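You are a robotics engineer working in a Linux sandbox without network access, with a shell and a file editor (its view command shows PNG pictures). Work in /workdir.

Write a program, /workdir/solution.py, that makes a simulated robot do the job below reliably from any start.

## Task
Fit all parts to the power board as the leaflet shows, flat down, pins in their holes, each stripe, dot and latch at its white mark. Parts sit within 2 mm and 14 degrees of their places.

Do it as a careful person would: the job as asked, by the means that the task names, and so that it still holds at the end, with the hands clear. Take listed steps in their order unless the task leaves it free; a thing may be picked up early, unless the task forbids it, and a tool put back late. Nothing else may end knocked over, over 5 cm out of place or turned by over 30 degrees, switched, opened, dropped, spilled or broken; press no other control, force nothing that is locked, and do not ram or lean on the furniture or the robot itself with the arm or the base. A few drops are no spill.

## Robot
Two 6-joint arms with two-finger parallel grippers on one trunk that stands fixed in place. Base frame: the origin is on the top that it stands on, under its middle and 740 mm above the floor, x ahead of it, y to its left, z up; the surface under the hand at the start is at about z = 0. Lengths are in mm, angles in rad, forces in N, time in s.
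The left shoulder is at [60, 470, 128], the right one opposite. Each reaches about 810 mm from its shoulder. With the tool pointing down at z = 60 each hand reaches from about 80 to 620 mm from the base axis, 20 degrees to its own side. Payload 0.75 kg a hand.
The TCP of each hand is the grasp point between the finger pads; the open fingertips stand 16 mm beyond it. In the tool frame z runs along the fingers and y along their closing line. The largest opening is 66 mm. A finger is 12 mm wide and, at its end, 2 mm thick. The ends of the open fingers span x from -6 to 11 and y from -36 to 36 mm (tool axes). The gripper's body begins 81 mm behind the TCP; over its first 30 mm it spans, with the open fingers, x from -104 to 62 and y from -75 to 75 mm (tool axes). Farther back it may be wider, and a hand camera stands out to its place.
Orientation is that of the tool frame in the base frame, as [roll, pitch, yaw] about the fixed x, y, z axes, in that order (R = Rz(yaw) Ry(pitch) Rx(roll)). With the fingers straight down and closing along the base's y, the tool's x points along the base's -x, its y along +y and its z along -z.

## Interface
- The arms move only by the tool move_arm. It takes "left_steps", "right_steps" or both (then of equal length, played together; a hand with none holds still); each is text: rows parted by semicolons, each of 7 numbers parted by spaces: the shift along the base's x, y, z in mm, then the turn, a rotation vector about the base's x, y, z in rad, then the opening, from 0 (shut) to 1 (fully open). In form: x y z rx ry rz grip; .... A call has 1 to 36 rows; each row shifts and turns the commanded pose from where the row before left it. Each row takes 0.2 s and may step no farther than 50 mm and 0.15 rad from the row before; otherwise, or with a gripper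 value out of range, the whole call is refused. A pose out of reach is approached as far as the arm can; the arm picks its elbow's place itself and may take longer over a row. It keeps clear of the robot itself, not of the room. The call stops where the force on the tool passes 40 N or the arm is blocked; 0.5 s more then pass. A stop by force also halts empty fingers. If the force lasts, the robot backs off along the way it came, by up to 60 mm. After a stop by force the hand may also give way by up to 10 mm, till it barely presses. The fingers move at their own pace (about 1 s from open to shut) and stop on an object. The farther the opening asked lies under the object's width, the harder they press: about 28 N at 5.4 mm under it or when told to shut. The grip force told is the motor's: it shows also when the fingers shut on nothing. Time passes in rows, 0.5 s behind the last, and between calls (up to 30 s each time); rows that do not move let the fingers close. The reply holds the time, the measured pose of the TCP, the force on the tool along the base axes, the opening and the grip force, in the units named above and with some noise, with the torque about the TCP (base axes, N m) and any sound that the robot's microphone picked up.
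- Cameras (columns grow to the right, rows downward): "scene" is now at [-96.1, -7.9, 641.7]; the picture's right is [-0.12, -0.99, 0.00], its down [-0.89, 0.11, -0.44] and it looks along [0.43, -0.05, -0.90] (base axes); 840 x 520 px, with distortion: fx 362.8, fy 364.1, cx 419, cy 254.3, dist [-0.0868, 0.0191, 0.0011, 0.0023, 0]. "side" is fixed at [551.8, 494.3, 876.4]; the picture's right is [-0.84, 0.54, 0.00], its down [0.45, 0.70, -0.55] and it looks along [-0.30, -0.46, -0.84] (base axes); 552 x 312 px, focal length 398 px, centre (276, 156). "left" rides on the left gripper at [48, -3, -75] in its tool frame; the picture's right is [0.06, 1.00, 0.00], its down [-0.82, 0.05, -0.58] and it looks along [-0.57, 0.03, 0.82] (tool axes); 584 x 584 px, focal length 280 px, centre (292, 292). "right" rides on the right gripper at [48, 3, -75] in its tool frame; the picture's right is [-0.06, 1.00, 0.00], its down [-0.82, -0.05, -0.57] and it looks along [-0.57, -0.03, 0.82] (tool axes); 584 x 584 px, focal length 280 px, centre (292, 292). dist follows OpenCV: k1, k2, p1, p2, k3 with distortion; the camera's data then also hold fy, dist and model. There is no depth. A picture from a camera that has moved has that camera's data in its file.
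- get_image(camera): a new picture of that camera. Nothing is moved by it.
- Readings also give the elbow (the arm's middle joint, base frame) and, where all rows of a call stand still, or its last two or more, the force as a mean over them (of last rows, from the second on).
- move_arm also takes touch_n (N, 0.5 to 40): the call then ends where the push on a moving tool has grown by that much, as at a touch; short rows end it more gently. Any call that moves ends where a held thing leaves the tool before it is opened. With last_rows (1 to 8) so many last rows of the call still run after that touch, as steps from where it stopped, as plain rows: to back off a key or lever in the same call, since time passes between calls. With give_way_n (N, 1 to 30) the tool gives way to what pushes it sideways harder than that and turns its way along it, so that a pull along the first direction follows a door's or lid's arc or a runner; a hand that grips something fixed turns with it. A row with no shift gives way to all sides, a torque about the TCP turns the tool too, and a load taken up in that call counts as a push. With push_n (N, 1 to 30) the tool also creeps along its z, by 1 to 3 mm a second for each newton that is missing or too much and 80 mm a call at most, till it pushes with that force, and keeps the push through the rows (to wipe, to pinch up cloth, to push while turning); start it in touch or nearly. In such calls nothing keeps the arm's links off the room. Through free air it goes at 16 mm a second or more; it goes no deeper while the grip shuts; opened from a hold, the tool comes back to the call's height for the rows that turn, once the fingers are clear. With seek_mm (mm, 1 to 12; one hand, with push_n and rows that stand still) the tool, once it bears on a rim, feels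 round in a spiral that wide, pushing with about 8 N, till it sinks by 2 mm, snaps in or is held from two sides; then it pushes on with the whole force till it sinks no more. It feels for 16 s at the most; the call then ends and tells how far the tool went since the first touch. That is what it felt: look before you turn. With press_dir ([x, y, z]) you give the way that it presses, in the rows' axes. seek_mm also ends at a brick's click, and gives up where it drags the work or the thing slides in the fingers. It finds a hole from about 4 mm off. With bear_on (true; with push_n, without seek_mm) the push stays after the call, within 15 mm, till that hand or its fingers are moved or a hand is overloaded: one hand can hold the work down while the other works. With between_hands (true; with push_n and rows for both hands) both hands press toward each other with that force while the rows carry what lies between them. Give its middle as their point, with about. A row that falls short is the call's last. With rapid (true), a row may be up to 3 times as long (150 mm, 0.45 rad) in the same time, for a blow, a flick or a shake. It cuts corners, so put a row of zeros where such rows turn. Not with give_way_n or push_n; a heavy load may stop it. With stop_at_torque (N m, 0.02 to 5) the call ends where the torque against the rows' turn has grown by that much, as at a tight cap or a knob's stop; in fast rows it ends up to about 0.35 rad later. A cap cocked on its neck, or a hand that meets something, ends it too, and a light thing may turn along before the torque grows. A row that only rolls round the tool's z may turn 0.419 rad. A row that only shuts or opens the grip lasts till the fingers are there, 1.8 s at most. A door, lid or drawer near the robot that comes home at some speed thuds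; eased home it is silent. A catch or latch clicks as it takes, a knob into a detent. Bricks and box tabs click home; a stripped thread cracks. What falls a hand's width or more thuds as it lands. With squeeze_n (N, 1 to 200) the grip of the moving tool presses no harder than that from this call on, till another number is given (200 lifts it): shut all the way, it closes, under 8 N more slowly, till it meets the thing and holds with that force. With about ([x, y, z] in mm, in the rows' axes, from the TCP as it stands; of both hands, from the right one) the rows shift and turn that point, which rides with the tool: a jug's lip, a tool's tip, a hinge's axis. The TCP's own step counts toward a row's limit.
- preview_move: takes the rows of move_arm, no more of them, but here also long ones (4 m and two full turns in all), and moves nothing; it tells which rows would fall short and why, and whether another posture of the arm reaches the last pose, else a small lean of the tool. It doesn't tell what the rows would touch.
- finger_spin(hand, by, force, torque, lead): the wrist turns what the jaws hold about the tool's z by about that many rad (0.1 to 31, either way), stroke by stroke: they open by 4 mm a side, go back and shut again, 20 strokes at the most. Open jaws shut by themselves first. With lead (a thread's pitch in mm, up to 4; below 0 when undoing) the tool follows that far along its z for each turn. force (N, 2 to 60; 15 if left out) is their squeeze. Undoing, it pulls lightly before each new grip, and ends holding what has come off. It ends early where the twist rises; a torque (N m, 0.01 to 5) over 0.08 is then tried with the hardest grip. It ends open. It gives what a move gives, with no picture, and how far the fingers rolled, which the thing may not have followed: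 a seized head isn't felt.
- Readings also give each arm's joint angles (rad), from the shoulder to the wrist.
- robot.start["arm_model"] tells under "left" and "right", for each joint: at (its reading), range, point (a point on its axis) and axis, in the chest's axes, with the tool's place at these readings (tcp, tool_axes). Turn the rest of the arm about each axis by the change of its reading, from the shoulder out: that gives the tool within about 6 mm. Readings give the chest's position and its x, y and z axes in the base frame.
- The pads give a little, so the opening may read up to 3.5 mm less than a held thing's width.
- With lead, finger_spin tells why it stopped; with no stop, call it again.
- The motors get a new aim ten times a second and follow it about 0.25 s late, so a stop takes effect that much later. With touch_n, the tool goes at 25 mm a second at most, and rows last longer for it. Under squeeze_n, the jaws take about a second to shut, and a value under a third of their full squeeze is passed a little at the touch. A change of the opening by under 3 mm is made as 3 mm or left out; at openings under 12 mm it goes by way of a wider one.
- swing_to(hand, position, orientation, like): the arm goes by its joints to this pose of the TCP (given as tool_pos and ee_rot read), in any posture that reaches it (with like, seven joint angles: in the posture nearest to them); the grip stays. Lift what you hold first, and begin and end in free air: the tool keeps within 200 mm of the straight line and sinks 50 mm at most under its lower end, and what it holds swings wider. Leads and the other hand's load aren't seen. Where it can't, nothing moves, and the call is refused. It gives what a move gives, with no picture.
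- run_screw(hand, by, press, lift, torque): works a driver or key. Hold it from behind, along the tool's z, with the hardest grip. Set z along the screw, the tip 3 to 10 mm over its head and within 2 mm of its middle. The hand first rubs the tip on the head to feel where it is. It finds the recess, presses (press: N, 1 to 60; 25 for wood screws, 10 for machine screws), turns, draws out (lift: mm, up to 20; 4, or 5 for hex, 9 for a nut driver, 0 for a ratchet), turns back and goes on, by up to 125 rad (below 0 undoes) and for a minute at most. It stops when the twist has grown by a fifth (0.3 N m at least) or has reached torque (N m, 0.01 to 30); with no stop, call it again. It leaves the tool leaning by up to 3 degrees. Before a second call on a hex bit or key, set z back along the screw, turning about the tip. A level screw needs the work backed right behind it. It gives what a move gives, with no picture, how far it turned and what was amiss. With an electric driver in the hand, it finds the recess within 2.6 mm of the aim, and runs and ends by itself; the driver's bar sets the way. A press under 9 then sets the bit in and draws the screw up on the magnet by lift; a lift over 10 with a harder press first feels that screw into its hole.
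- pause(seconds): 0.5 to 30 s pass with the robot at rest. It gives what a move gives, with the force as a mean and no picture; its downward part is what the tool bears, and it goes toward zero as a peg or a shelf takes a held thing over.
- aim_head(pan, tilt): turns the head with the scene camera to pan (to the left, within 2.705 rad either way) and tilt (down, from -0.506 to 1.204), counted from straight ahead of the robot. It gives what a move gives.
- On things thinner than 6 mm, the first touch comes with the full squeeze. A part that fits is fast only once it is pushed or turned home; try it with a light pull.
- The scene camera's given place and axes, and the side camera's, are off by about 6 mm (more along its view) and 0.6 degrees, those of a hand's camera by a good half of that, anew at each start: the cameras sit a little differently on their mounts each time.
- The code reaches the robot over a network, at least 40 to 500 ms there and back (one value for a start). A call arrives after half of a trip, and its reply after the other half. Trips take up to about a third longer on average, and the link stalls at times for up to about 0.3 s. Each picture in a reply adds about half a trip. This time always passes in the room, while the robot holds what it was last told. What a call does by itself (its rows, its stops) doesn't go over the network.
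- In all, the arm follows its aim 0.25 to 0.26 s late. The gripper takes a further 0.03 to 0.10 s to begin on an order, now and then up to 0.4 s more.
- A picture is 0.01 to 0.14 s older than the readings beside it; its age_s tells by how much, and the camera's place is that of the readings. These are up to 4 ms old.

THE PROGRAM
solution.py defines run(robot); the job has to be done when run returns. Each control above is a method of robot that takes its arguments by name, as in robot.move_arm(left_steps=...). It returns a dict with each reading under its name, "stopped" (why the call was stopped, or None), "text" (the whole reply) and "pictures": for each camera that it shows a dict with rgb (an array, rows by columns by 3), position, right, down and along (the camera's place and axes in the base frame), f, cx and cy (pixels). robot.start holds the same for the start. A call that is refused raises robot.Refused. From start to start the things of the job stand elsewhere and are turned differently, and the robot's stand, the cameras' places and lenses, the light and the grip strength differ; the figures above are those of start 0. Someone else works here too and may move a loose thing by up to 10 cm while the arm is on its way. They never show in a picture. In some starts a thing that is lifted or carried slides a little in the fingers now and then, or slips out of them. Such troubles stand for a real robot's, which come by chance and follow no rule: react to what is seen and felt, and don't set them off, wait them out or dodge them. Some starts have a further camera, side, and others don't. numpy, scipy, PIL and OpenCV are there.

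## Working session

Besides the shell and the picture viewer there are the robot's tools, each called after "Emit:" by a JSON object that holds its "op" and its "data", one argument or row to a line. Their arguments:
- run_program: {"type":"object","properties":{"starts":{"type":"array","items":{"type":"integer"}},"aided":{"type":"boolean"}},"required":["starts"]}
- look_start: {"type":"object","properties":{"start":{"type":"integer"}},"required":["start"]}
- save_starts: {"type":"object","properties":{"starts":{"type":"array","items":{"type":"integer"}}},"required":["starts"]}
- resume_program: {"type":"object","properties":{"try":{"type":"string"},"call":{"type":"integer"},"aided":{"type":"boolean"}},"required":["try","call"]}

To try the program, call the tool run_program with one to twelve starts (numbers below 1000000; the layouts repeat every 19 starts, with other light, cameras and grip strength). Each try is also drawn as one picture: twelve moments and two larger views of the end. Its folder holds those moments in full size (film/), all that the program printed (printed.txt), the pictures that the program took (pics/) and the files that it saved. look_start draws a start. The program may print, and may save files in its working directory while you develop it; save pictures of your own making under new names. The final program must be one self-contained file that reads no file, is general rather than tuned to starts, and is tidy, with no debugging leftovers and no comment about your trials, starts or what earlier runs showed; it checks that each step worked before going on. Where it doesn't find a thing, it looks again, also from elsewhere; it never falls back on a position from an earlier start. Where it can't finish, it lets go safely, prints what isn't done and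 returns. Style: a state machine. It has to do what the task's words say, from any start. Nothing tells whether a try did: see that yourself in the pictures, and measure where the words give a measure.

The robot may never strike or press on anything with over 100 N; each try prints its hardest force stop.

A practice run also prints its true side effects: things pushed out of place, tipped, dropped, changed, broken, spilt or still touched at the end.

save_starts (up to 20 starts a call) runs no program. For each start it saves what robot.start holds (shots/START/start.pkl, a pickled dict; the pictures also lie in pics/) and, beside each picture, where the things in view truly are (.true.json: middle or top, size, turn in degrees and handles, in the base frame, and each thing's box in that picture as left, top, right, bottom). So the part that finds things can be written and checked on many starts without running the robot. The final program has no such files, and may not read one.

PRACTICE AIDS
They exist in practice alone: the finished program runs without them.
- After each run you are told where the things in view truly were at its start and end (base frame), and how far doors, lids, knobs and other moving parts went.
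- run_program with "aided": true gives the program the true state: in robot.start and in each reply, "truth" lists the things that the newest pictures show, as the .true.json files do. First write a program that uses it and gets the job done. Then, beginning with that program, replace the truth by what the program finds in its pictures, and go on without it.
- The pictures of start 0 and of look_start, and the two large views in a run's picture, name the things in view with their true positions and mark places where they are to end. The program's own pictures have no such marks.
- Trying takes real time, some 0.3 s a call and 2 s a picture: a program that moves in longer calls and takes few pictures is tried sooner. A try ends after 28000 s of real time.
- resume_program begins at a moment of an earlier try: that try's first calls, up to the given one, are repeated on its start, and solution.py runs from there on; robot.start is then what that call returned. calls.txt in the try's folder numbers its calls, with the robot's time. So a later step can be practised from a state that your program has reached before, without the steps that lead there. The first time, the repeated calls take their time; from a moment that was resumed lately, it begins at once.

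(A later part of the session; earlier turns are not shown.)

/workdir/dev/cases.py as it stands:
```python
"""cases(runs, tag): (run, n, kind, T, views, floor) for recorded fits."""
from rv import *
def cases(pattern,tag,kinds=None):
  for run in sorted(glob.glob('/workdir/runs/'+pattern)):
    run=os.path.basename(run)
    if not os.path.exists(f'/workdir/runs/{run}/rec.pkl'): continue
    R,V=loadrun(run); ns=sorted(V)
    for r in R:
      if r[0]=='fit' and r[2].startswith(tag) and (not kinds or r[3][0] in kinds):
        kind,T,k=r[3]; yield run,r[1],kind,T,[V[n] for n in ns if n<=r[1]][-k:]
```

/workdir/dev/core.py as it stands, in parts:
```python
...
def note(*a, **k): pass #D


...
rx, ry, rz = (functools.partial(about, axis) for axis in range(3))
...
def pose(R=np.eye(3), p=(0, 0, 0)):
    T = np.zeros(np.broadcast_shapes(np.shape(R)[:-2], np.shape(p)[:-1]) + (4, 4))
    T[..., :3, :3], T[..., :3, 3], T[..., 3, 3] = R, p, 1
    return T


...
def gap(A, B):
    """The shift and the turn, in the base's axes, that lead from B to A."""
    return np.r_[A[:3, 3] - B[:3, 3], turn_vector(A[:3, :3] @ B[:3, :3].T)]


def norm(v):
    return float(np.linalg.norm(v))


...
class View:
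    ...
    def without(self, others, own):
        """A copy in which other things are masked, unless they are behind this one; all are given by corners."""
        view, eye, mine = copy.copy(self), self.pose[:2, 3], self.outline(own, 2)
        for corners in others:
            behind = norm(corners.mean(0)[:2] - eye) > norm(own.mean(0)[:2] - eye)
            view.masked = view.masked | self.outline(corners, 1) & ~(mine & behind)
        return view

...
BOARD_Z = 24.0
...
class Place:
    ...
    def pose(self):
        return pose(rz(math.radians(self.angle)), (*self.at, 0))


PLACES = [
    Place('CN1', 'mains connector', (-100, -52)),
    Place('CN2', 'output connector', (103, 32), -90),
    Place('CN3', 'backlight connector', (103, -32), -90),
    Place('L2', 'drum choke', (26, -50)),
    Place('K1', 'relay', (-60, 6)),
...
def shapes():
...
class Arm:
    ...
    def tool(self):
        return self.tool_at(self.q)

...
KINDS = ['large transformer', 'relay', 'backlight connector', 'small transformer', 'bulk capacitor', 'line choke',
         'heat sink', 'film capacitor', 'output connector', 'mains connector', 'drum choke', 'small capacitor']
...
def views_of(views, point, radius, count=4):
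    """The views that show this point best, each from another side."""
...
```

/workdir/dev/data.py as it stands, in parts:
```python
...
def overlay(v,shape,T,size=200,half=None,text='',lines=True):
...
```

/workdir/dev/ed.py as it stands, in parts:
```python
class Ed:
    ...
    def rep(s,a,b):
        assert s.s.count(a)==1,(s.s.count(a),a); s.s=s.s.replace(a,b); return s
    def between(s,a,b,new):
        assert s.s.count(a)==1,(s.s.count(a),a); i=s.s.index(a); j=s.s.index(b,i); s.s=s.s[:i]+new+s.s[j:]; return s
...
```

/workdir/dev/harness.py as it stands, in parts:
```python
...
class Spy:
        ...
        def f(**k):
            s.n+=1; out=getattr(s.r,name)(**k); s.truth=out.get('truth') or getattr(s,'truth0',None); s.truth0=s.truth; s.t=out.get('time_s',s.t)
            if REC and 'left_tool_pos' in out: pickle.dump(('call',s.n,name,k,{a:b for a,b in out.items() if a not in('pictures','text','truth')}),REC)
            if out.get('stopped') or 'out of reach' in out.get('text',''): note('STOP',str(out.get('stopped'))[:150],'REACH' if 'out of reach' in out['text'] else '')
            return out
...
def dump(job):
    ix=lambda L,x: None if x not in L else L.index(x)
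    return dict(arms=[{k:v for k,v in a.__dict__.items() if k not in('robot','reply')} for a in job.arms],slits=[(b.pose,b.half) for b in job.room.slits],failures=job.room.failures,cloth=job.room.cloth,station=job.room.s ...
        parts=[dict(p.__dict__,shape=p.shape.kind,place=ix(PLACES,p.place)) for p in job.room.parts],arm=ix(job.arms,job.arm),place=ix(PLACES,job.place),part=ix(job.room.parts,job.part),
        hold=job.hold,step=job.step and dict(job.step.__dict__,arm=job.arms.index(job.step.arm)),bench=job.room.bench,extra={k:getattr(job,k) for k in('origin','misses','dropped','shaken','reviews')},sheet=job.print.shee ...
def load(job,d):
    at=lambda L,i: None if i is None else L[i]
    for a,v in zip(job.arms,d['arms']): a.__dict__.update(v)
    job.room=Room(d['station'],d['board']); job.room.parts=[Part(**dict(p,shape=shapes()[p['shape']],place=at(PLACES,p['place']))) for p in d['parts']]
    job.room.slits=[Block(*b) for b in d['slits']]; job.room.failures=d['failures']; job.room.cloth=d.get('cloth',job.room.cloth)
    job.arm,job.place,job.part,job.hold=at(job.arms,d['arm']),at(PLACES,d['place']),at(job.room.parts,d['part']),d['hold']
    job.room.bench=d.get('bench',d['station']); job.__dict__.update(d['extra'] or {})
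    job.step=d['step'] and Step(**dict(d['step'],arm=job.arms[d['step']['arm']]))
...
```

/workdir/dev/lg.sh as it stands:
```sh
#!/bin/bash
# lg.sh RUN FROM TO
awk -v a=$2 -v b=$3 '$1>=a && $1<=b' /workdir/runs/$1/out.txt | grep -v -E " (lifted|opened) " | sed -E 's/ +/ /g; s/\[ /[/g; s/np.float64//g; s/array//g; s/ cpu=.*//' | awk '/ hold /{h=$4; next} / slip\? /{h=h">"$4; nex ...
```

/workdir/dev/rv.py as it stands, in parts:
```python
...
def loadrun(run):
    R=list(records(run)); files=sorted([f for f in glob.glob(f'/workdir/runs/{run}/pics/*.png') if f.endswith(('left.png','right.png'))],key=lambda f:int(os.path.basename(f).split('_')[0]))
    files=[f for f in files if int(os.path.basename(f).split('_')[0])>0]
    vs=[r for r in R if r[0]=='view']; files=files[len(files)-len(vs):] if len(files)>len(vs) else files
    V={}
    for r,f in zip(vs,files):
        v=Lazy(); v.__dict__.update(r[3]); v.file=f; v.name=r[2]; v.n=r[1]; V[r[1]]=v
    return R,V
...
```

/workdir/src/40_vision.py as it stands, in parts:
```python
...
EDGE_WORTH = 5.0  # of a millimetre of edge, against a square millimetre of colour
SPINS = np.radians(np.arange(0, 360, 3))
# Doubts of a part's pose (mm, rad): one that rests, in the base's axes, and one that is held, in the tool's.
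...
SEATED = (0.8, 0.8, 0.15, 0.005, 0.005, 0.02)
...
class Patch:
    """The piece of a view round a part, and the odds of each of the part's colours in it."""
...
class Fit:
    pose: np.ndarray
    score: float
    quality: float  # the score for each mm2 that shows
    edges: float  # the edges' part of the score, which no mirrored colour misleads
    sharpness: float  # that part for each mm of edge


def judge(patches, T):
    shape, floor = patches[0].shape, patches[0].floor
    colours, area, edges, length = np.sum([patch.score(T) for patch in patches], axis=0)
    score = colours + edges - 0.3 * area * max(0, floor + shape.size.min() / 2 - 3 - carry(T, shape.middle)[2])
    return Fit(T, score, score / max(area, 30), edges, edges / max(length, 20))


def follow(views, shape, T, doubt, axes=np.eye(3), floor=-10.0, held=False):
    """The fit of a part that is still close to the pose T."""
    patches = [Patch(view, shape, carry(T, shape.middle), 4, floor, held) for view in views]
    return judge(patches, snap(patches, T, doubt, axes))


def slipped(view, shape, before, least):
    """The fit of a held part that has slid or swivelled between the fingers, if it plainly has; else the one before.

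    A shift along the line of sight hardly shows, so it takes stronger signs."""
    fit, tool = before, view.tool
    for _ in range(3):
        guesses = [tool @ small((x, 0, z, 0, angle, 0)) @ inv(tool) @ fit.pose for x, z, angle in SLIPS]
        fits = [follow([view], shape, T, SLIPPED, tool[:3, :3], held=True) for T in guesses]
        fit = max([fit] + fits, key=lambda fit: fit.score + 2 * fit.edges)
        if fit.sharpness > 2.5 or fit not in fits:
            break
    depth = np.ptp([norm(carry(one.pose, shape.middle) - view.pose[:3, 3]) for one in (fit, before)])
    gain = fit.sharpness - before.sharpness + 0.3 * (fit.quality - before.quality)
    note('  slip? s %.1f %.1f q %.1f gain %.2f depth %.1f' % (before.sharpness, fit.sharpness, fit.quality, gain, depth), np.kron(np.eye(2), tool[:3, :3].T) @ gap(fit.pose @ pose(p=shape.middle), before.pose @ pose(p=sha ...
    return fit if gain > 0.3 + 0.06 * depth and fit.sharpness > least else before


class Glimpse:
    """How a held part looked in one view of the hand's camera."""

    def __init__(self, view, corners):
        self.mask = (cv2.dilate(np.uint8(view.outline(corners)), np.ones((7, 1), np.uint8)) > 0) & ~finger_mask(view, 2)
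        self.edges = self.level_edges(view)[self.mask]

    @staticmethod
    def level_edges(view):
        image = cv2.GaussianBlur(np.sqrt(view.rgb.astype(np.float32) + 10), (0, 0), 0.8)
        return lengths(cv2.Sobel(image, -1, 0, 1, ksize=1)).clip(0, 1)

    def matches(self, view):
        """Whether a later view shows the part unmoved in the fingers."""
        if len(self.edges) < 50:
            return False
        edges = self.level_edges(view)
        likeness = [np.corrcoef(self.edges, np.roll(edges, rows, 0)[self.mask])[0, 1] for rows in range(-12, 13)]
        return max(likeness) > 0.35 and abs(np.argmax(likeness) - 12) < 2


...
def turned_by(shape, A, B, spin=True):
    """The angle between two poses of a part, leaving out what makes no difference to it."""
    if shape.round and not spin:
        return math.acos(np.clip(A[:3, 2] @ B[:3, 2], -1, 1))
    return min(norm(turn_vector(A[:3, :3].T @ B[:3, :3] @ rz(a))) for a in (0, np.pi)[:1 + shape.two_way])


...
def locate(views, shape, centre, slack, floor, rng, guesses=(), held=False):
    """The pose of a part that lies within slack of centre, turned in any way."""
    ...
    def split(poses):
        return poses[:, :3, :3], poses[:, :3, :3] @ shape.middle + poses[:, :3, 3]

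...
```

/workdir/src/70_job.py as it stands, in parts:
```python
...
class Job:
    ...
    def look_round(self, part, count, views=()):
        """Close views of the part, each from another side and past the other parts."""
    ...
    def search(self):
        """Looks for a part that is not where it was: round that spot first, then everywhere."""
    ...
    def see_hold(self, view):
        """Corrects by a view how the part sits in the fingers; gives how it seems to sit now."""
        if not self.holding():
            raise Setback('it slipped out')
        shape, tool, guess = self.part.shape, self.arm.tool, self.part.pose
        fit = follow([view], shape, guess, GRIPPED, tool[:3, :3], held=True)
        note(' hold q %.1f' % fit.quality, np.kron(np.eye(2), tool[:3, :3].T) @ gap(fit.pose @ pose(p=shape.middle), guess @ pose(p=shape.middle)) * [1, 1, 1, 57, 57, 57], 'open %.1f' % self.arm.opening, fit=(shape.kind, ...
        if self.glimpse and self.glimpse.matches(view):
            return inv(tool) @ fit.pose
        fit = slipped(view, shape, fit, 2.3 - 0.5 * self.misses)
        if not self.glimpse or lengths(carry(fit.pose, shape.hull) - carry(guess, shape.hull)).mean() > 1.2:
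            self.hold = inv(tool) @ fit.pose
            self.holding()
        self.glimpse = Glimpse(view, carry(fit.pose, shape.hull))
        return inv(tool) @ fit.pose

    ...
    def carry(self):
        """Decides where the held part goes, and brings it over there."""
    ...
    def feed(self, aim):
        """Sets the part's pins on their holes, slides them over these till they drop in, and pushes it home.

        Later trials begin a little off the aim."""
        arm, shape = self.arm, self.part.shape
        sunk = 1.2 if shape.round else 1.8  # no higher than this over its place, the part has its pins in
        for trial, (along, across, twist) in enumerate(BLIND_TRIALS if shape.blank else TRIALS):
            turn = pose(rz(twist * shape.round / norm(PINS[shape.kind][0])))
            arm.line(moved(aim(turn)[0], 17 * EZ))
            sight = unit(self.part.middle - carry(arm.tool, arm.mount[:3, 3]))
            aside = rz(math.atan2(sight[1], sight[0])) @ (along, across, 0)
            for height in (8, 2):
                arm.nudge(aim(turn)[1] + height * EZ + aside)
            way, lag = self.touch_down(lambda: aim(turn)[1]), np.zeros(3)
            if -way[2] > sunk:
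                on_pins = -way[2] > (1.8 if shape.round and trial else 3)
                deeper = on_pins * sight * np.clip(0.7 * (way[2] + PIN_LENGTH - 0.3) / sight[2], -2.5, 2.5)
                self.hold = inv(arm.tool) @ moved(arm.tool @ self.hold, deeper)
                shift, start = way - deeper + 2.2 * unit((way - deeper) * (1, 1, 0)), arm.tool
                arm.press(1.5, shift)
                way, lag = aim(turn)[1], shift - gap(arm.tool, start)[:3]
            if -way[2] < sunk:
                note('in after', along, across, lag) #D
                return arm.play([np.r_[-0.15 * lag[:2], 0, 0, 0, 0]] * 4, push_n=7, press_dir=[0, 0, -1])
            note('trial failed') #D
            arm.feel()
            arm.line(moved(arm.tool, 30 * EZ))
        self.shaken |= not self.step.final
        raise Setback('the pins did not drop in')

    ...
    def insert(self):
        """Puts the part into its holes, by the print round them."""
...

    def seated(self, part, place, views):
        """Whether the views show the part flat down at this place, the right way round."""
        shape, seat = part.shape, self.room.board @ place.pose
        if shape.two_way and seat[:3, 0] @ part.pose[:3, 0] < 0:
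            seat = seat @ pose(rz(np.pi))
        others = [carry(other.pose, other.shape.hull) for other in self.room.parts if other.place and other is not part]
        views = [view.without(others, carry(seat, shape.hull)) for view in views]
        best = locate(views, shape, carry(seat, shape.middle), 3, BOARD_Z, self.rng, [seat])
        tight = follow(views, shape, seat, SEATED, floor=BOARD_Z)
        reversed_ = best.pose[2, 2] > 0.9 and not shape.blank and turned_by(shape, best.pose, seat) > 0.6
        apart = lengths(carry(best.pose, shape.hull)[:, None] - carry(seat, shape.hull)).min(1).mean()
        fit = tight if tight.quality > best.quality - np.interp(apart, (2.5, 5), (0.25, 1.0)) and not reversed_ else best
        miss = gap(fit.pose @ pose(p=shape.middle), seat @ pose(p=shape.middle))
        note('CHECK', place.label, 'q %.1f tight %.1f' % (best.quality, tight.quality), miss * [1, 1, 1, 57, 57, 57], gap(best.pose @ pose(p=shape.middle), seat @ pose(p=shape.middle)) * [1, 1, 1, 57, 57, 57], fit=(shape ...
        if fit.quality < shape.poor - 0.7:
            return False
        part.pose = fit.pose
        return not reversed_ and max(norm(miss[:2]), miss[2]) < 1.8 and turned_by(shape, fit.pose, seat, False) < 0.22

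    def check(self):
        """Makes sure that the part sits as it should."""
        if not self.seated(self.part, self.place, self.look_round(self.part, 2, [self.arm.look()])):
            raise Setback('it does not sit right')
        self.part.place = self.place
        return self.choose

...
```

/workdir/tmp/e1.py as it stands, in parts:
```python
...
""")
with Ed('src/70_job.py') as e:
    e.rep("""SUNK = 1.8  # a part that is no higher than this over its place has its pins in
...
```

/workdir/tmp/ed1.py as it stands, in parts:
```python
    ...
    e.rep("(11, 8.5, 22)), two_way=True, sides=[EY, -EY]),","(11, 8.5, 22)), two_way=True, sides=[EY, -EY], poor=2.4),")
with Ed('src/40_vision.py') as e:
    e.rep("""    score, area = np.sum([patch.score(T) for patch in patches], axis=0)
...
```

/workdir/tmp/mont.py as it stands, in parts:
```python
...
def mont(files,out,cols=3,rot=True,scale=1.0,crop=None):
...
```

View /workdir/tmp/a.png

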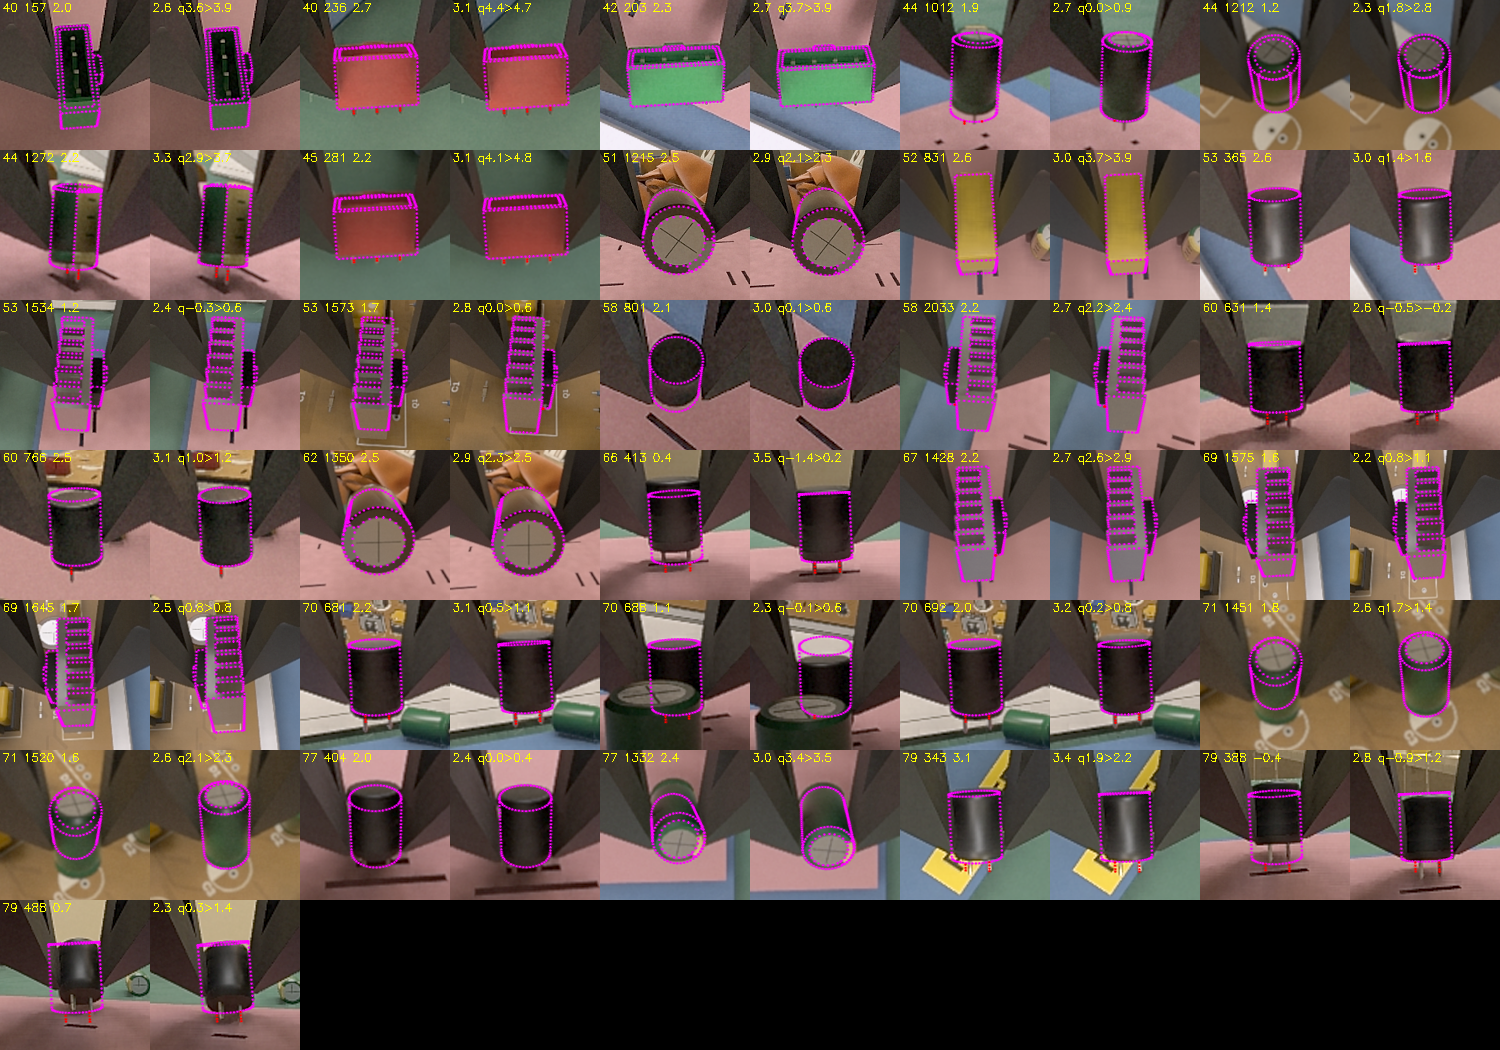

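```bash
cd /workdir; python3 - <<'E'
import sys; sys.path.insert(0,'dev')
from ed import Ed
with Ed('src/40_vision.py') as e:
    e.rep("""    sharpness: float  # that part for each mm of edge
""","""    sharpness: float  # that part for each mm of edge

    @property
    def merit(self):
        return self.sharpness + 0.3 * self.quality
""")
    e.between("    gain = fit.sharpness - before","class Glimpse:","""    note('  slip? s %.1f %.1f q %.1f gain %.2f depth %.1f' % (before.sharpness, fit.sharpness, fit.quality, fit.merit - before.merit, depth), np.kron(np.eye(2), tool[:3, :3].T) @ gap(fit.pose @ pose(p=shape.middle), before.pose @ pose(p=shape.middle)) * [1, 1, 1, 57, 57, 57], 'TAKEN' * int(fit.merit > max(before.merit + 0.3 + 0.06 * depth, least))) #D
    return fit if fit.merit > max(before.merit + 0.3 + 0.06 * depth, least) else before


""")
with Ed('src/70_job.py') as e:
    e.rep("2.3 - 0.5 * self.misses","2.55 - 0.5 * self.misses")
    e.rep("""            note('trial failed') #D
""","""            note('trial failed') #D
            self.glimpse = None
""")
E
cd dev; python3 build.py; cat > ../tmp/c6.py <<'E'
from rv import *
import re
out=[]
for run in sorted(glob.glob('/workdir/runs/02[67]_*'))[int(sys.argv[1])::2]:
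    run=os.path.basename(run); R,V=loadrun(run); ns=sorted(V)
    logs=[re.search(r'(\d+) CHECK (\S+) q (\S+) tight (\S+) \[(.*?)\] \[(.*?)\]',l) for l in open(f'/workdir/runs/{run}/out.txt',errors='ignore') if ' CHECK ' in l]; logs=iter(logs)
    for i,r in enumerate(R):
        if r[0]=='state': st=r
        if r[0]=='fit' and r[2]=='CHECK':
            m=next(logs); kind,T,k=r[3]; d=st[4]; s=shapes()[kind]; board=d['board']
            place=[p for p in PLACES if p.label==m.group(2)][0]; b=np.array(m.group(6).split(),float)
            seat=board@place.pose; mid=carry(seat,s.middle)
            if s.two_way and seat[:3,0]@T[:3,0]<0: seat=seat@pose(rz(np.pi))
            if st[3]=='review':
                c=[V[n] for n in ns if st[1]<n<=r[1]]; views=views_of([v for v in c if norm(v.pose[:3,3]-mid)<190],mid,s.radius,3) or c[-2:]
            else: views=[V[n] for n in ns if n<=r[1]][-k:]
            others=[carry(board@PLACES[p['place']].pose,shapes()[p['shape']].hull) for p in d['parts'] if p['place'] is not None and PLACES[p['place']]!=place]
            row=dict(run=run,n=r[1],state=st[3],label=place.label,kind=kind,seat=seat,ns=[v.n for v in views],log=m.group(0))
            vs=[v.without(others,carry(seat,s.hull)) for v in views]
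            row['tight']=follow(vs,s,seat,SEATED,floor=BOARD_Z).__dict__
            if max(np.hypot(*b[:2]),b[2])>=1.8 or (np.linalg.norm(b[3:5])>10 and np.linalg.norm(b[3:5])<150) or row['tight']['sharpness']<1.2:
                row['best']=locate(vs,s,mid,3,BOARD_Z,np.random.default_rng(0),[seat]).__dict__
            out.append(row)
            for v in views: v.__dict__.pop('rgb',0)
pickle.dump(out,open(f'/workdir/tmp/c6_{sys.argv[1]}.pkl','wb'))
E
cat > ../tmp/c7.py <<'E'
from rv import *
out=sum((pickle.load(open(f'/workdir/tmp/c6_{k}.pkl','rb')) for k in (0,1)),[])
for kind in KINDS:
  print('%-20s'%kind,*[np.percentile([o['tight']['sharpness'] for o in out if o['kind']==kind and (o['state']=='review')==rev],[0,5,15,50]).round(1) for rev in(0,1)])
for o in sorted(out,key=lambda o:(o['run'],o['n'])):
  if 'best' in o:
    s=shapes()[o['kind']]; b,t=o['best'],o['tight']; mid=pose(p=s.middle); miss=gap(b['pose']@mid,o['seat']@mid)
    off=norm(miss[:2])>1.8 or miss[2]>1.8 or turned_by(s,b['pose'],o['seat'],False)>.22
    if off: print(o['run'][-2:],o['n'],o['state'][:3],o['label'],len(o['ns']),'q %.1f/%.1f s %.1f/%.1f score %.2f'%(t['quality'],b['quality'],t['sharpness'],b['sharpness'],t['score']/b['score']),(miss*[1,1,1,57,57,57]).round().astype(int))
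E
export PYTHONPATH=.:../tmp:$PYTHONPATH OMP_NUM_THREADS=1; time (python3 ../tmp/c6.py 0 & python3 ../tmp/c6.py 1; wait); python3 ../tmp/c7.py
```

```text
2598 lines
large transformer    [2.6 2.7 2.7 2.8] [2.5 2.6 2.7 2.8]
relay                [2.2 2.4 3.  3. ] [1.7 2.9 3.  3. ]
backlight connector  [2.8 2.8 2.9 2.9] [2.8 2.9 2.9 3. ]
small transformer    [2.7 2.7 2.8 2.8] [2.8 2.8 2.8 2.9]
bulk capacitor       [0.9 1.5 2.8 2.9] [2.7 2.8 2.8 2.9]
line choke           [2.6 2.8 2.9 2.9] [2.8 2.9 2.9 2.9]
heat sink            [2.6 2.7 2.8 2.9] [2.5 2.6 2.8 2.9]
film capacitor       [2.9 2.9 2.9 3. ] [2.8 2.9 2.9 3. ]
output connector     [2.7 2.8 2.9 2.9] [2.9 2.9 2.9 3. ]
mains connector      [2.7 2.8 2.8 2.9] [2.6 2.7 2.8 2.9]
drum choke           [0.9 2.6 3.  3. ] [1.9 2.9 3.  3. ]
small capacitor      [0.1 2.7 2.9 3. ] [2.8 2.9 2.9 3. ]
52 1260 che C3 2 q -1.7/2.5 s 0.1/2.2 score -0.70 [ -16   -9   -4   44 -109  -19]
53 971 che C2 2 q -1.0/3.4 s 0.2/3.1 score -0.30 [-13   1  -4  -5 -90 -16]
53 978 exa C2 3 q -1.2/3.5 s 0.4/2.9 score -0.30 [-13   1  -4  -4 -91 -16]
54 1302 che D1 2 q 1.7/1.4 s 2.9/2.1 score 1.06 [  1   2   2 -75  -1  -1]
54 1359 rev CN1 2 q 1.7/1.9 s 2.7/2.4 score 0.78 [  1  -1   0 101 -48 134]
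55 1257 che D1 2 q 1.2/1.5 s 2.9/2.4 score 1.01 [  3  -1   1 -14 -31   0]
55 1360 rev L2 2 q 1.1/2.1 s 3.0/2.1 score 0.76 [ -2   3   8 -77  45  83]
55 1408 exa L2 3 q -1.2/2.5 s 0.9/2.7 score -0.40 [ -4  -9  -2  82 -30  -3]
56 1130 che C5 2 q 1.9/2.6 s 2.6/3.0 score 0.70 [-1  1  1 -1  1  7]
56 1137 exa C5 3 q 2.3/2.7 s 2.7/3.0 score 0.83 [-1  1  1 -1  1  4]
56 1308 che C1 2 q 0.4/2.0 s 1.0/2.9 score 0.19 [ 2 -4  3 20  0  3]
56 1316 exa C1 3 q 0.6/2.4 s 0.9/2.8 score 0.25 [ 2 -4  3 20 -1  6]
57 1442 rev CN1 2 q 1.7/2.4 s 2.9/1.6 score 0.92 [  0   2   9  47 -15  20]
58 2062 rev Q1 2 q 0.7/1.5 s 2.9/2.2 score 0.88 [  3 -11   5 -46  -2  21]
60 1406 che C4 2 q -1.5/3.0 s 0.6/2.9 score -0.59 [  17   -8   -4  103  -42 -105]
65 1402 che D1 2 q 0.8/1.7 s 2.9/2.6 score 0.55 [  2  -1   3 -53 142  -6]
65 1670 rev D1 2 q -0.3/-0.1 s 2.5/1.4 score 4.17 [  1   0   9 -30   7  26]
65 1778 rev L2 2 q 1.8/2.8 s 3.0/2.1 score 0.96 [ -3   0   1  -3  37 -21]
61 1401 rev L2 2 q 1.7/2.7 s 3.0/2.5 score 0.96 [  -3    3    0  -35   35 -153]
61 1434 rev D1 2 q 2.3/2.2 s 2.8/2.0 score 0.96 [  1   0   0 -93  -1  -1]
64 1306 che D1 2 q 1.3/0.6 s 2.9/2.0 score 1.96 [   1    5    2 -100   -2   -1]
64 1351 rev L2 2 q 1.7/2.6 s 3.0/2.8 score 0.98 [ -4   1  11   0  -6 -32]
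67 454 che L2 2 q 1.5/2.0 s 2.5/2.5 score 0.81 [   2    0    2   15  -17 -175]
67 1634 rev L2 3 q 1.9/1.9 s 1.9/3.0 score 0.79 [  0  -1   2 -19  18  85]
68 552 che K1 2 q 2.5/3.3 s 2.2/3.0 score 0.74 [ 3  0  4  0 -2  0]
68 1500 rev K1 2 q 1.4/3.4 s 1.7/3.0 score 0.41 [ 3  0  4  0 -1  0]
68 1512 exa K1 3 q 2.1/3.1 s 2.2/3.0 score 0.66 [ 3  0  4  1 -1  1]
70 2107 che D1 2 q 1.7/1.5 s 2.9/2.2 score 0.99 [   1    4    2 -100   -2   -2]
71 2073 rev D1 2 q 1.9/1.6 s 2.6/1.6 score 1.04 [  1   1   3 -88  -1  -1]
77 2014 rev CN1 2 q 2.7/2.7 s 2.9/2.6 score 1.01 [ 0  1  1 13 -2  0]
real	1m42.086s
user	2m1.687s
sys	0m3.242s
```

```bash
cd /workdir; python3 - <<'E'
import sys; sys.path.insert(0,'dev')
from ed import Ed
with Ed('src/70_job.py') as e:
    e.between("    def seated(self","    def check(self",'''    def seated(self, part, place, views):
        """Whether the part is flat down at this place, the right way round; if the views leave doubt, more are taken."""
        shape, seat = part.shape, self.room.board @ place.pose
        if shape.two_way and seat[:3, 0] @ part.pose[:3, 0] < 0:
            seat = seat @ pose(rz(np.pi))
        others = [carry(other.pose, other.shape.hull) for other in self.room.parts if other.place and other is not part]
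        for count in (len(views), len(views) + 2):
            plain = [view.without(others, carry(seat, shape.hull)) for view in self.look_round(part, count, views)]
            free = locate(plain, shape, carry(seat, shape.middle), 3, BOARD_Z, self.rng, [seat])
            tight = follow(plain, shape, seat, SEATED, floor=BOARD_Z)
            reversed_ = free.pose[2, 2] > 0.9 and not shape.blank and turned_by(shape, free.pose, seat) > 0.6
            fit = tight if tight.sharpness > free.sharpness - 0.15 and not reversed_ else free
            miss = gap(fit.pose @ pose(p=shape.middle), seat @ pose(p=shape.middle))
            note('CHECK', place.label, 'q %.1f tight %.1f' % (free.quality, tight.quality), miss * [1, 1, 1, 57, 57, 57], gap(free.pose @ pose(p=shape.middle), seat @ pose(p=shape.middle)) * [1, 1, 1, 57, 57, 57], 's %.1f %.1f' % (free.sharpness, tight.sharpness), fit=(shape.kind, fit.pose, len(plain))) #D
            if fit.sharpness > SHARP or tight.sharpness < 1.5:
                break
        if fit.sharpness < SHARP - 0.3 or fit.quality < shape.poor - 1.5:
            return False
        part.pose = fit.pose
        return not reversed_ and max(norm(miss[:2]), miss[2]) < 1.8 and turned_by(shape, fit.pose, seat, False) < 0.22

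''')
with Ed('src/40_vision.py') as e:
    e.rep("""SPINS = np.radians""","""SHARP = 2.65  # the least sharpness of a fit whose edges all lie on edges of the picture
SPINS = np.radians""")
    e.rep("if fit.sharpness > 2.5 or fit not in fits","if fit.sharpness > SHARP or fit not in fits")
E
cd dev; python3 build.py; export PYTHONPATH=.:../tmp:$PYTHONPATH OMP_NUM_THREADS=1
sed -i 's/print(run,label,group,.best %.2f %.0f tight %.2f %.0f.%(b.quality,b.score,t.quality,t.score)/print(run,label,group,"best %.2f %.2f tight %.2f %.2f"%(b.quality,b.sharpness,t.quality,t.sharpness)/' ../tmp/c4.py; python3 ../tmp/c4.py | tail -n 5
cat > ../tmp/e1.py <<'E'
from cases import *
out=[]
for run,n,kind,T,vs in cases('02[67]_*','examined'):
    s=shapes()[kind]; f=judge([Patch(v,s,carry(T,s.middle),4) for v in vs],T); out.append((run,n,kind,T,f.quality,f.sharpness))
    for v in vs: v.__dict__.pop('rgb',0)
pickle.dump(out,open('/workdir/tmp/e1.pkl','wb'))
for kind in KINDS: print('%-20s'%kind,np.percentile([o[5] for o in out if o[2]==kind],[0,5,15,50]).round(1))
for o in out:
    if o[5]<2.45: print(o[0][-2:],o[1],o[2],'q %.1f s %.1f tilt %.0f'%(o[4],o[5],np.degrees(np.arccos(o[3][2,2]))),o[3][:3,3].round())
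E
python3 ../tmp/e1.py
```

```text
2601 lines
027_start67 L2 [452, 454] best 1.69 2.99 tight 1.49 2.49 [ -0.   -0.7   2.4 -24.1   0.9   9.7]
027_start67 L2 [1626, 1632] best 2.08 2.98 tight 2.26 1.73 [  0.6  -1.    1.8 -17.4  21.4  97.9]
027_start67 L2 [1626, 1632, 1636, 1638] best 2.04 2.96 tight 1.43 2.04 [  0.7  -1.1   2.3 -23.    6.2  25.9]
027_start67 L2 [452, 454, 1626, 1632] best 1.88 2.98 tight 1.85 2.16 [  0.4  -1.    1.8 -23.6  11.1  55.1]
027_start67 L2 [454, 1626, 1632, 1636, 1638] best 1.90 2.94 tight 1.26 2.14 [  0.6  -1.1   2.1 -23.2   5.8  25.4]
large transformer    [-0.4  2.7  2.7  2.8]
relay                [-0.4  2.8  2.8  2.9]
backlight connector  [-1.9  2.6  2.9  3. ]
small transformer    [2.7 2.8 2.8 2.9]
bulk capacitor       [2.7 2.7 2.8 2.9]
line choke           [2.8 2.9 2.9 2.9]
heat sink            [-0.5  0.8  2.5  2.8]
film capacitor       [2.6 2.9 2.9 3. ]
output connector     [2.5 2.7 2.8 3. ]
mains connector      [2.5 2.5 2.7 2.8]
drum choke           [1.2 2.7 2.8 3. ]
small capacitor      [-1.2  2.7  2.9  3. ]
50 1397 heat sink q 1.2 s 1.4 tilt 84 [308. 154.  31.]
53 1813 heat sink q -0.8 s 0.7 tilt 14 [385. 336.  21.]
60 1092 large transformer q -1.4 s -0.4 tilt 177 [507.  57.  61.]
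65 1540 heat sink q -0.2 s 0.8 tilt 83 [359. -91.  28.]
65 1552 heat sink q 0.0 s 1.2 tilt 91 [ 299. -116.   13.]
65 1565 heat sink q -0.2 s 1.2 tilt 77 [238.  27.  23.]
65 1578 heat sink q -1.1 s -0.4 tilt 68 [-34. -25.   1.]
65 1590 heat sink q 0.8 s 0.8 tilt 81 [137. -98.  19.]
65 1603 heat sink q 0.9 s 1.4 tilt 36 [-9. 33. 16.]
65 1615 heat sink q 0.1 s 0.6 tilt 118 [107. -19.  28.]
62 462 relay q -3.2 s -0.4 tilt 54 [413. 144.  12.]
67 384 drum choke q 2.8 s 2.4 tilt 89 [ 206. -179.   21.]
68 206 backlight connector q 1.9 s 1.6 tilt 74 [ 291. -419.    5.]
68 215 backlight connector q -4.4 s -1.9 tilt 74 [ 302. -426.    1.]
69 247 backlight connector q -3.0 s -0.0 tilt 74 [ 213. -308.    5.]
69 1665 heat sink q 2.5 s 2.4 tilt 8 [ 448. -225.   15.]
70 301 drum choke q 2.9 s 1.2 tilt 132 [478.  -6.  30.]
70 340 drum choke q 3.1 s 1.6 tilt 72 [402. 137.  28.]
70 2145 heat sink q -0.2 s 0.4 tilt 6 [ 269. -102.   -7.]
70 2158 heat sink q -1.6 s -0.5 tilt 15 [281.  27.  -2.]
70 2170 heat sink q -0.2 s 1.4 tilt 108 [394.  50.  32.]
70 2244 heat sink q -0.7 s 0.1 tilt 31 [438.  44.   2.]
71 2010 heat sink q 2.4 s 2.4 tilt 7 [437. 251.  15.]
79 1164 small capacitor q -3.5 s -1.2 tilt 154 [  99. -179.   14.]
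```

```bash
cd /workdir/dev; export PYTHONPATH=.:../tmp:$PYTHONPATH; cat > ../tmp/e2.py <<'E'
from cases import *
ims=[]
for pat,ns in (('027_start70',(301,2145,2158,2170,2244)),('026_start50',(1397,)),('027_start68',(206,))):
  for run,n,kind,T,vs in cases(pat,'examined'):
    if n in ns: ims+=[overlay(v,shapes()[kind],T,200,40,text=f'{run[-2:]} {v.n}',lines=1) for v in vs]
mont(ims,'/workdir/tmp/a.png',6,False)
E
python3 ../tmp/e2.py; grep -a -E "found (heat)|examined|SETBACK|== (search|resurvey|shun|review)" ../runs/027_start70/out.txt | awk '$1>1970' | sed 's/np.float64//g; s/array//g'| cut -c1-130; bash lg.sh 026_start50 1385 1440 | cut -c1-150 | head -20
```

```text
1978 found heat sink []
1985 examined bulk capacitor q 3.5 tilt 0 [ 262.7 -327.1   31.9] moved [-0.3  0.1  0.2] 1
2020 examined heat sink q 3.7 tilt 90 [432.6 306.7   6.6] moved [ 0.1 -0.2  0.1] 1
2048 examined heat sink q 3.2 tilt 90 [314.  206.4  21.2] moved [0.3 0.1 1.5] 1
2079 examined heat sink q 1.6 tilt 0 [ 438.5 -219.7   29.9] moved [-0.2 -0.1 -0.1] 1
2107 == search Q1 t=3813 cpu=230 real=7648
2107 == resurvey Q1 t=3813 cpu=230 real=7648
2138 found heat sink [('heat si', (3.0), ([ 272., -102.,   14.]))]
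2145 examined heat sink q -0.8 tilt 6 [ 272.5 -103.8    8.9] moved [ 0.9 -1.7 -4.8] 167
2145 == shun Q1 t=3888 cpu=237 real=7729
2145 == search Q1 t=3888 cpu=237 real=7729
2151 found heat sink [('heat si', (2.4), ([273.,  33.,  17.]))]
2158 examined heat sink q -1.5 tilt 15 [274.6  27.2  12.9] moved [ 1.3 -5.6 -4.1] 80
2158 == shun Q1 t=3918 cpu=242 real=7759
2158 == search Q1 t=3918 cpu=242 real=7759
2164 found heat sink [('heat si', (1.6), ([400.,  80.,  49.]))]
2170 examined heat sink q -0.3 tilt 108 [397.7  65.1  27. ] moved [ -2.6 -14.5 -21.8] 95
2170 == shun Q1 t=3944 cpu=246 real=7788
2170 == search Q1 t=3944 cpu=246 real=7788
2176 found heat sink []
2176 == resurvey Q1 t=3954 cpu=252 real=7806
2207 found heat sink []
2207 == search Q1 t=4007 cpu=261 real=7866
2207 == resurvey Q1 t=4007 cpu=261 real=7866
2238 found heat sink [('heat si', (1.1), ([438.,  16.,  20.]))]
2244 examined heat sink q -0.8 tilt 31 [437.9  35.6  16.2] moved [-0.5 19.3 -3.7] 54
2244 == shun Q1 t=4086 cpu=273 real=7937
2244 == search Q1 t=4086 cpu=273 real=7937
2250 found heat sink [('heat si', (3.5), ([396., 138.,  18.]))]
2256 examined heat sink q 1.6 tilt 91 [396.5 136.2  20.8] moved [ 0.2 -1.6  2.5] 8
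2290 examined heat sink q 2.4 tilt 0 [ 438.5 -220.7   30.3] moved [-0.1 -0.7  0.3] 2
2319 == review Q1 t=4219 cpu=279 real=8114
1385 miss [0.1 0.3 13.8 0.2 -0.6 -0. ] [1. -1. 3.5] q 2.6 
1387 down [2.7 0.4 2.5 -0.1 -2. 0.3] [2.8 -1.6 10. ]
choose examine Q1 1397 examined heat sink q 1.2 tilt 84 [323.7 157.2 30.9] moved [3.9 -0.4 7.8] 54
grasp 1397 plan left cost 6.0 rest 1 open 29.2 closing [0. 1. 0.] tilt 51
1399 sight q 0.7 [0.2 -0.5 0. -0. 0. 2.3]
1401 sight q 0.3 [-0.5 -0.8 0. 0. 0. 0.3]
1403 arrived [1.9 -6.3 -5.5] [-1.3 -0.7 0.6] dz 8.2 [2.6 2. 15.3]
1404 sight q -1.3 [0.6 0.1 0. -0. 0. -0.8]
1404 SETBACK grasp the fingers did not get down
recover choose examine Q1 1412 examined heat sink q 3.3 tilt 94 [329.6 147.7 23.6] moved [5.9 -9.6 -7.4] 54
grasp 1412 plan left cost 5.7 rest 1 open 45.0 closing [1. -0. 0.] tilt 50
1415 sight q 2.6 [-0.1 -0.2 -0. -0.1 -0.1 -0. ]
1417 sight q 2.3 [-0.1 -0. 0. -0.1 0. 0.1]
1419 arrived [-0.3 -0. -0.8] [-0. -0.3 0. ] dz 0.8 [1.5 0.4 2.5]
1420 sight q 2.4 [0.1 0. -0.1 -0.1 0.1 -0. ]
1421 shut 32.9 of 34.0 32.7
draw_out 1422 draw 9.3 [0.5 -0.6 -5.6] 32.9
lift carry 1424 carry cost 4.7 rest 1 [440.7 254.1 14. ]
stand 1426 miss [-1.4 -1.2 29.9 -1.2 -0.7 0.1] [1.4 -0.6 2.2] q 1.7>4.3 
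1428 miss [1.5 -2.1 18.5 -0.4 -0.5 -0.1] [-7.7 6.3 0.6] q 4.3 
```

View /workdir/tmp/a.png

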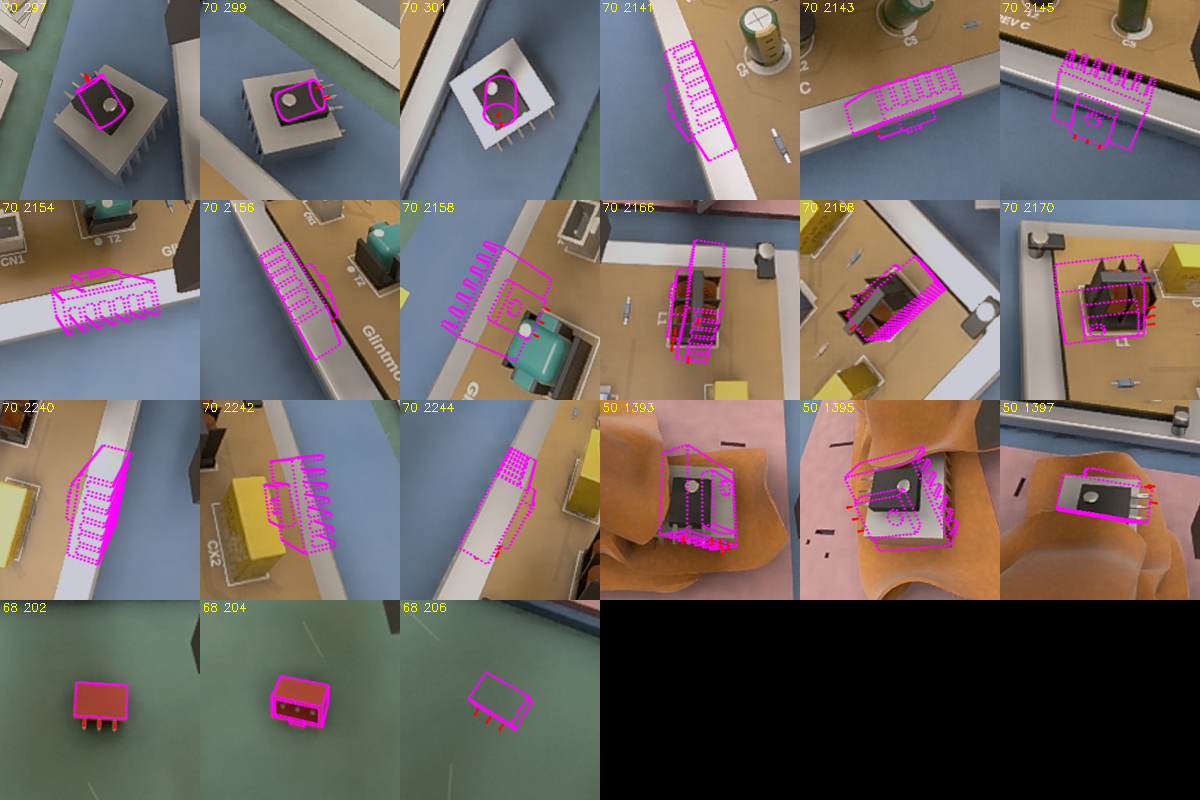

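```bash
cd /workdir; cat src/45_room.py; sed -n 140,177p src/10_geometry.py
```

```text
# ---------------------------------------------------------------- what is in the way

MAT_Z, FOAM_Z = 8.0, 14.0
MAT_HALF, FOAM_HALF, FOAM_X, FOAM_Y = (150.0, 320.0), (119.0, 81.0), -5.0, 235.0
LEAFLET = pose(ry(math.radians(30)), (168.5, 0, 0))  # on the station, with its x into the sheet
AMPLE = 15.0  # a clearance that is as good as any


@dataclass
class Block:
    """A box or, if round, a drum about its z axis."""
    pose: np.ndarray
    half: np.ndarray
    round: bool = False

    def __post_init__(self):
        self.half = np.array(self.half, float)
        self.span = abs(self.pose[:3, :3]) @ self.half

    def distance(self, points):
        """How far the points are outside; negative inside."""
        local = abs((points - self.pose[:3, 3]) @ self.pose[:3, :3])
        if self.round:
            local[..., 0], local[..., 1] = np.hypot(local[..., 0], local[..., 1]), 0
        local -= self.half
        return lengths(local.clip(0)) + local.max(-1).clip(None, 0)


def slab(frame, half, top, at=(0, 0), is_round=False):
    """A block that reaches from far under the table up to top."""
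    return Block(pose(rz(yaw_of(frame)), (*carry(frame, (*at, 0))[:2], top - 1000)), (*half, 1000), is_round)


def clearance(blocks, points, radii=0.0):
    """The least gap between the blocks and each set of balls, up to AMPLE."""
    flat = points.reshape(-1, 3)
    radii = np.broadcast_to(radii, points.shape[:-1]).ravel()
    low, high = (np.ascontiguousarray(flat.T + sign * (radii + AMPLE)) for sign in (-1, 1))
    gaps = np.full(len(flat), AMPLE)
    for block in blocks:
        near = np.flatnonzero(low[2] < block.pose[2, 3] + block.span[2])
        for axis in (0, 1):
            middle, span = block.pose[axis, 3], block.span[axis]
            near = near[(low[axis, near] < middle + span) & (high[axis, near] > middle - span)]
        if len(near):
            gaps[near] = np.minimum(gaps[near], block.distance(flat[near]) - radii[near])
    return gaps.reshape(points.shape[:-1]).min(-1)


@functools.cache
def hand_balls():
    """Balls that cover the shut hand and its margin: places, radii and how each moves as it opens."""
    balls = []
    for sign, back in itertools.product((-1, 1), (0, 3, 7, 11, 16, 22, 29, 37, 46, 56, 66, 76, 87)):
        half = min(5.5 + 0.33 * back, 25)
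        balls += [(FINGER_X + x, sign * y, FINGER_TIP - back, 0.05 * back, sign / 2)
                  for x in np.linspace(-half, half, 3 if back < 10 else 4) for y in (0.07 * back, 2 + 0.28 * back)]
    rail = [*zip(*grid((-25, -8, 10, 27), np.linspace(-76, 76, 11), [-71])),
            *zip(*grid((-25, 27), np.linspace(-76, 76, 7), [-105]))]
    camera = zip(*grid((38, 60), (-10, 10), (-70, -95)))
    housing = [(x, y, z) for x, z in ((-45, -100), (-62, -97), (-75, -91), (-87, -86), (-97, -102), (-106, -117),
                                      (-85, -130)) for y in (-23, -8, 8, 23)]
    balls += [(*point, 4, 0) for point in (*rail, *camera, *housing)]
    balls += [(0, 0, z, 42, 0) for z in (-130, -165, -200, -235)]
    balls = np.array(balls, float)
    return balls[:, :3], balls[:, 3], balls[:, 4:] * EY


@dataclass(eq=False)
class Part:
    shape: Shape
    pose: np.ndarray
    quality: float = 0.0  # of the fit that gave its pose
    named: bool = False  # whether a close look has borne out its kind
    read: bool = False  # whether its way round was read from above
    spun: bool = True  # whether its turn about its own axis is known
    troubles: int = 0  # how many setbacks came while it was worked on
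    place: Place = None  # once it is fitted

    @property
    def middle(self):
        return carry(self.pose, self.shape.middle)

    @property
    def block(self):
        if self.quality < 2 and not self.named:
            return Block(pose(p=self.middle), (self.shape.radius, self.shape.radius, self.shape.radius), True)
        low, high = self.shape.hull.min(0), self.shape.hull.max(0)
        return Block(self.pose @ pose(p=(low + high) / 2), (high - low) / 2, self.shape.round)


class Room:
    """The work station, the board and the parts, as far as they are known."""

    def __init__(self, station, board):
        self.station, self.board, self.parts, self.slits = station, board, [], []
        self.bench = station  # where the station's mat lay at first, among the things that are fixed
        self.failures = []  # the tool's poses at which a step went wrong
        self.cloth = np.zeros((0, 3))  # points of the rag beside the part that is to be taken

    def shift_board(self, board):
        self.board = board
        for part in self.parts:
            if part.place:
                part.pose = board @ part.place.pose

    def shift_station(self, station):
        """The mat takes along what lies on it."""
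        slide = station @ inv(self.station)
        for part in self.parts:
            if self.floor_at(part.middle) > 0:
                part.pose = slide @ part.pose
        self.station, self.board = station, slide @ self.board

    def hidden(self, part, ups):
        """How much the other parts hide this one from each of these directions, from 0 to about 1."""
        others = [other.block for other in self.parts if other is not part]
        return (1 - clearance(others, part.middle + ups[:, None] * np.arange(10, 65, 6)[:, None]) / 8).clip(0) ** 2

    def pinched(self, tools, openings, margin=2.0):
        """How many points of the rag the fingers would sweep up as they shut at each of these poses."""
        x, y, z = np.moveaxis(carry(inv(tools), self.cloth) - (FINGER_X, 0, FINGER_TIP), -1, 0)
        inside = (abs(x) < 5.5 - 0.33 * z + margin) & (abs(y) < np.asarray(openings)[..., None] / 2 + margin)
        return (inside & (-25 < z) & (z < margin)).sum(-1)

    def floors(self):
        """The table, the mat, the two foams and the board in its holder."""
        return [slab(pose(), (2000, 2000), 0), slab(self.station, MAT_HALF, MAT_Z),
                *(slab(self.station, FOAM_HALF, FOAM_Z, (FOAM_X, y)) for y in (-FOAM_Y, FOAM_Y)),
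                slab(self.board, BOARD_HALF + 14, BOARD_Z)]

    def floor_at(self, points):
        below = np.asarray(points) * [1, 1, 0] - 20 * EZ
        return np.max([(floor.pose[2, 3] + floor.half[2]) * (floor.distance(below) < 0)
                       for floor in self.floors()], axis=0)

    def floor_round(self, point):
        """The lowest floor that a part near this point may rest on."""
        return float(self.floor_at(point + 8 * rz(np.arange(8) * np.pi / 4)[:, :, 0]).min())

    def fixtures(self):
        """The leaflets, the wall, the rag, the board's clamps, the camera's pole and the arms' feet."""
        return [Block(self.bench @ LEAFLET @ pose(p=(200, 0, 0)), (200, 2000, 2000)),
                slab(self.bench, (2000, 200), 900, (0, -765)),
                slab(self.bench, (150, 120), 45, (0, 510)),
                *(slab(self.board, (7, 7), BOARD_Z + 5, at) for at in corners_of(*-BOARD_HALF, *BOARD_HALF)),
                Block(pose(), (42, 42, 2000), True), slab(pose(), (56, 56), 25, is_round=True),
                *(slab(pose(p=shoulder(side)), (110, 110), 170, is_round=True) for side in SIDES.values())]

    def blocks(self, *without):
        return self.floors() + self.fixtures() + [part.block for part in self.parts if part not in without]

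    def __init__(self, picture):
        self.rgb = np.ascontiguousarray(picture['rgb'])
        self.f, self.centre = picture['f'], np.array([picture['cx'], picture['cy']]) - 0.5
        if picture.get('dist') is not None:
            K = np.array([[self.f, 0, self.centre[0]], [0, self.f, self.centre[1]], [0, 0, 1]])
            raw = K.copy()
            raw[1, 1] = picture['fy']
            self.rgb = cv2.undistort(self.rgb, raw, np.asarray(picture['dist'], float), None, K)
        axes = np.array([picture['right'], picture['down'], picture['along']]).T
        self.told = pose(Rotation.from_matrix(axes).as_matrix(), picture['position'])
        self.pose, self.gain, self.tool, self.opening = self.told, np.ones(3), None, 0.0
        self.size = np.array(self.rgb.shape[1::-1])

    def project(self, points, camera=None):
        camera = self.pose if camera is None else camera
        local = (points - camera[:3, 3]) @ camera[:3, :3]
        return local[..., :2] / np.maximum(local[..., 2:], 1.0) * self.f + self.centre

    def rays(self, pixels):
        flat = (np.asarray(pixels, float) - self.centre) / self.f
        return np.concatenate([flat, np.ones_like(flat[..., :1])], -1) @ self.pose[:3, :3].T

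    def ground(self, pixels, z):
        """Where these pixels lie if they are at the height z."""
        rays = self.rays(pixels)
        return self.pose[:3, 3] + rays * (z - self.pose[2, 3]) / np.minimum(rays[..., 2:], -1e-3)

    def holds(self, pixels, margin=2):
        return ((pixels >= margin) & (pixels <= self.size - 1 - margin)).all(-1)

    def outline(self, corners, margin=0):
        """The pixels that a convex thing with these corners covers."""
        hull = cv2.convexHull(self.project(corners).clip(-3000, 3000).round().astype(np.int32))
        mask = cv2.fillConvexPoly(np.zeros(self.rgb.shape[:2], np.uint8), hull, 1)
        return cv2.dilate(mask, np.ones((2 * margin + 1,) * 2, np.uint8)) > 0

    def without(self, others, own):
```

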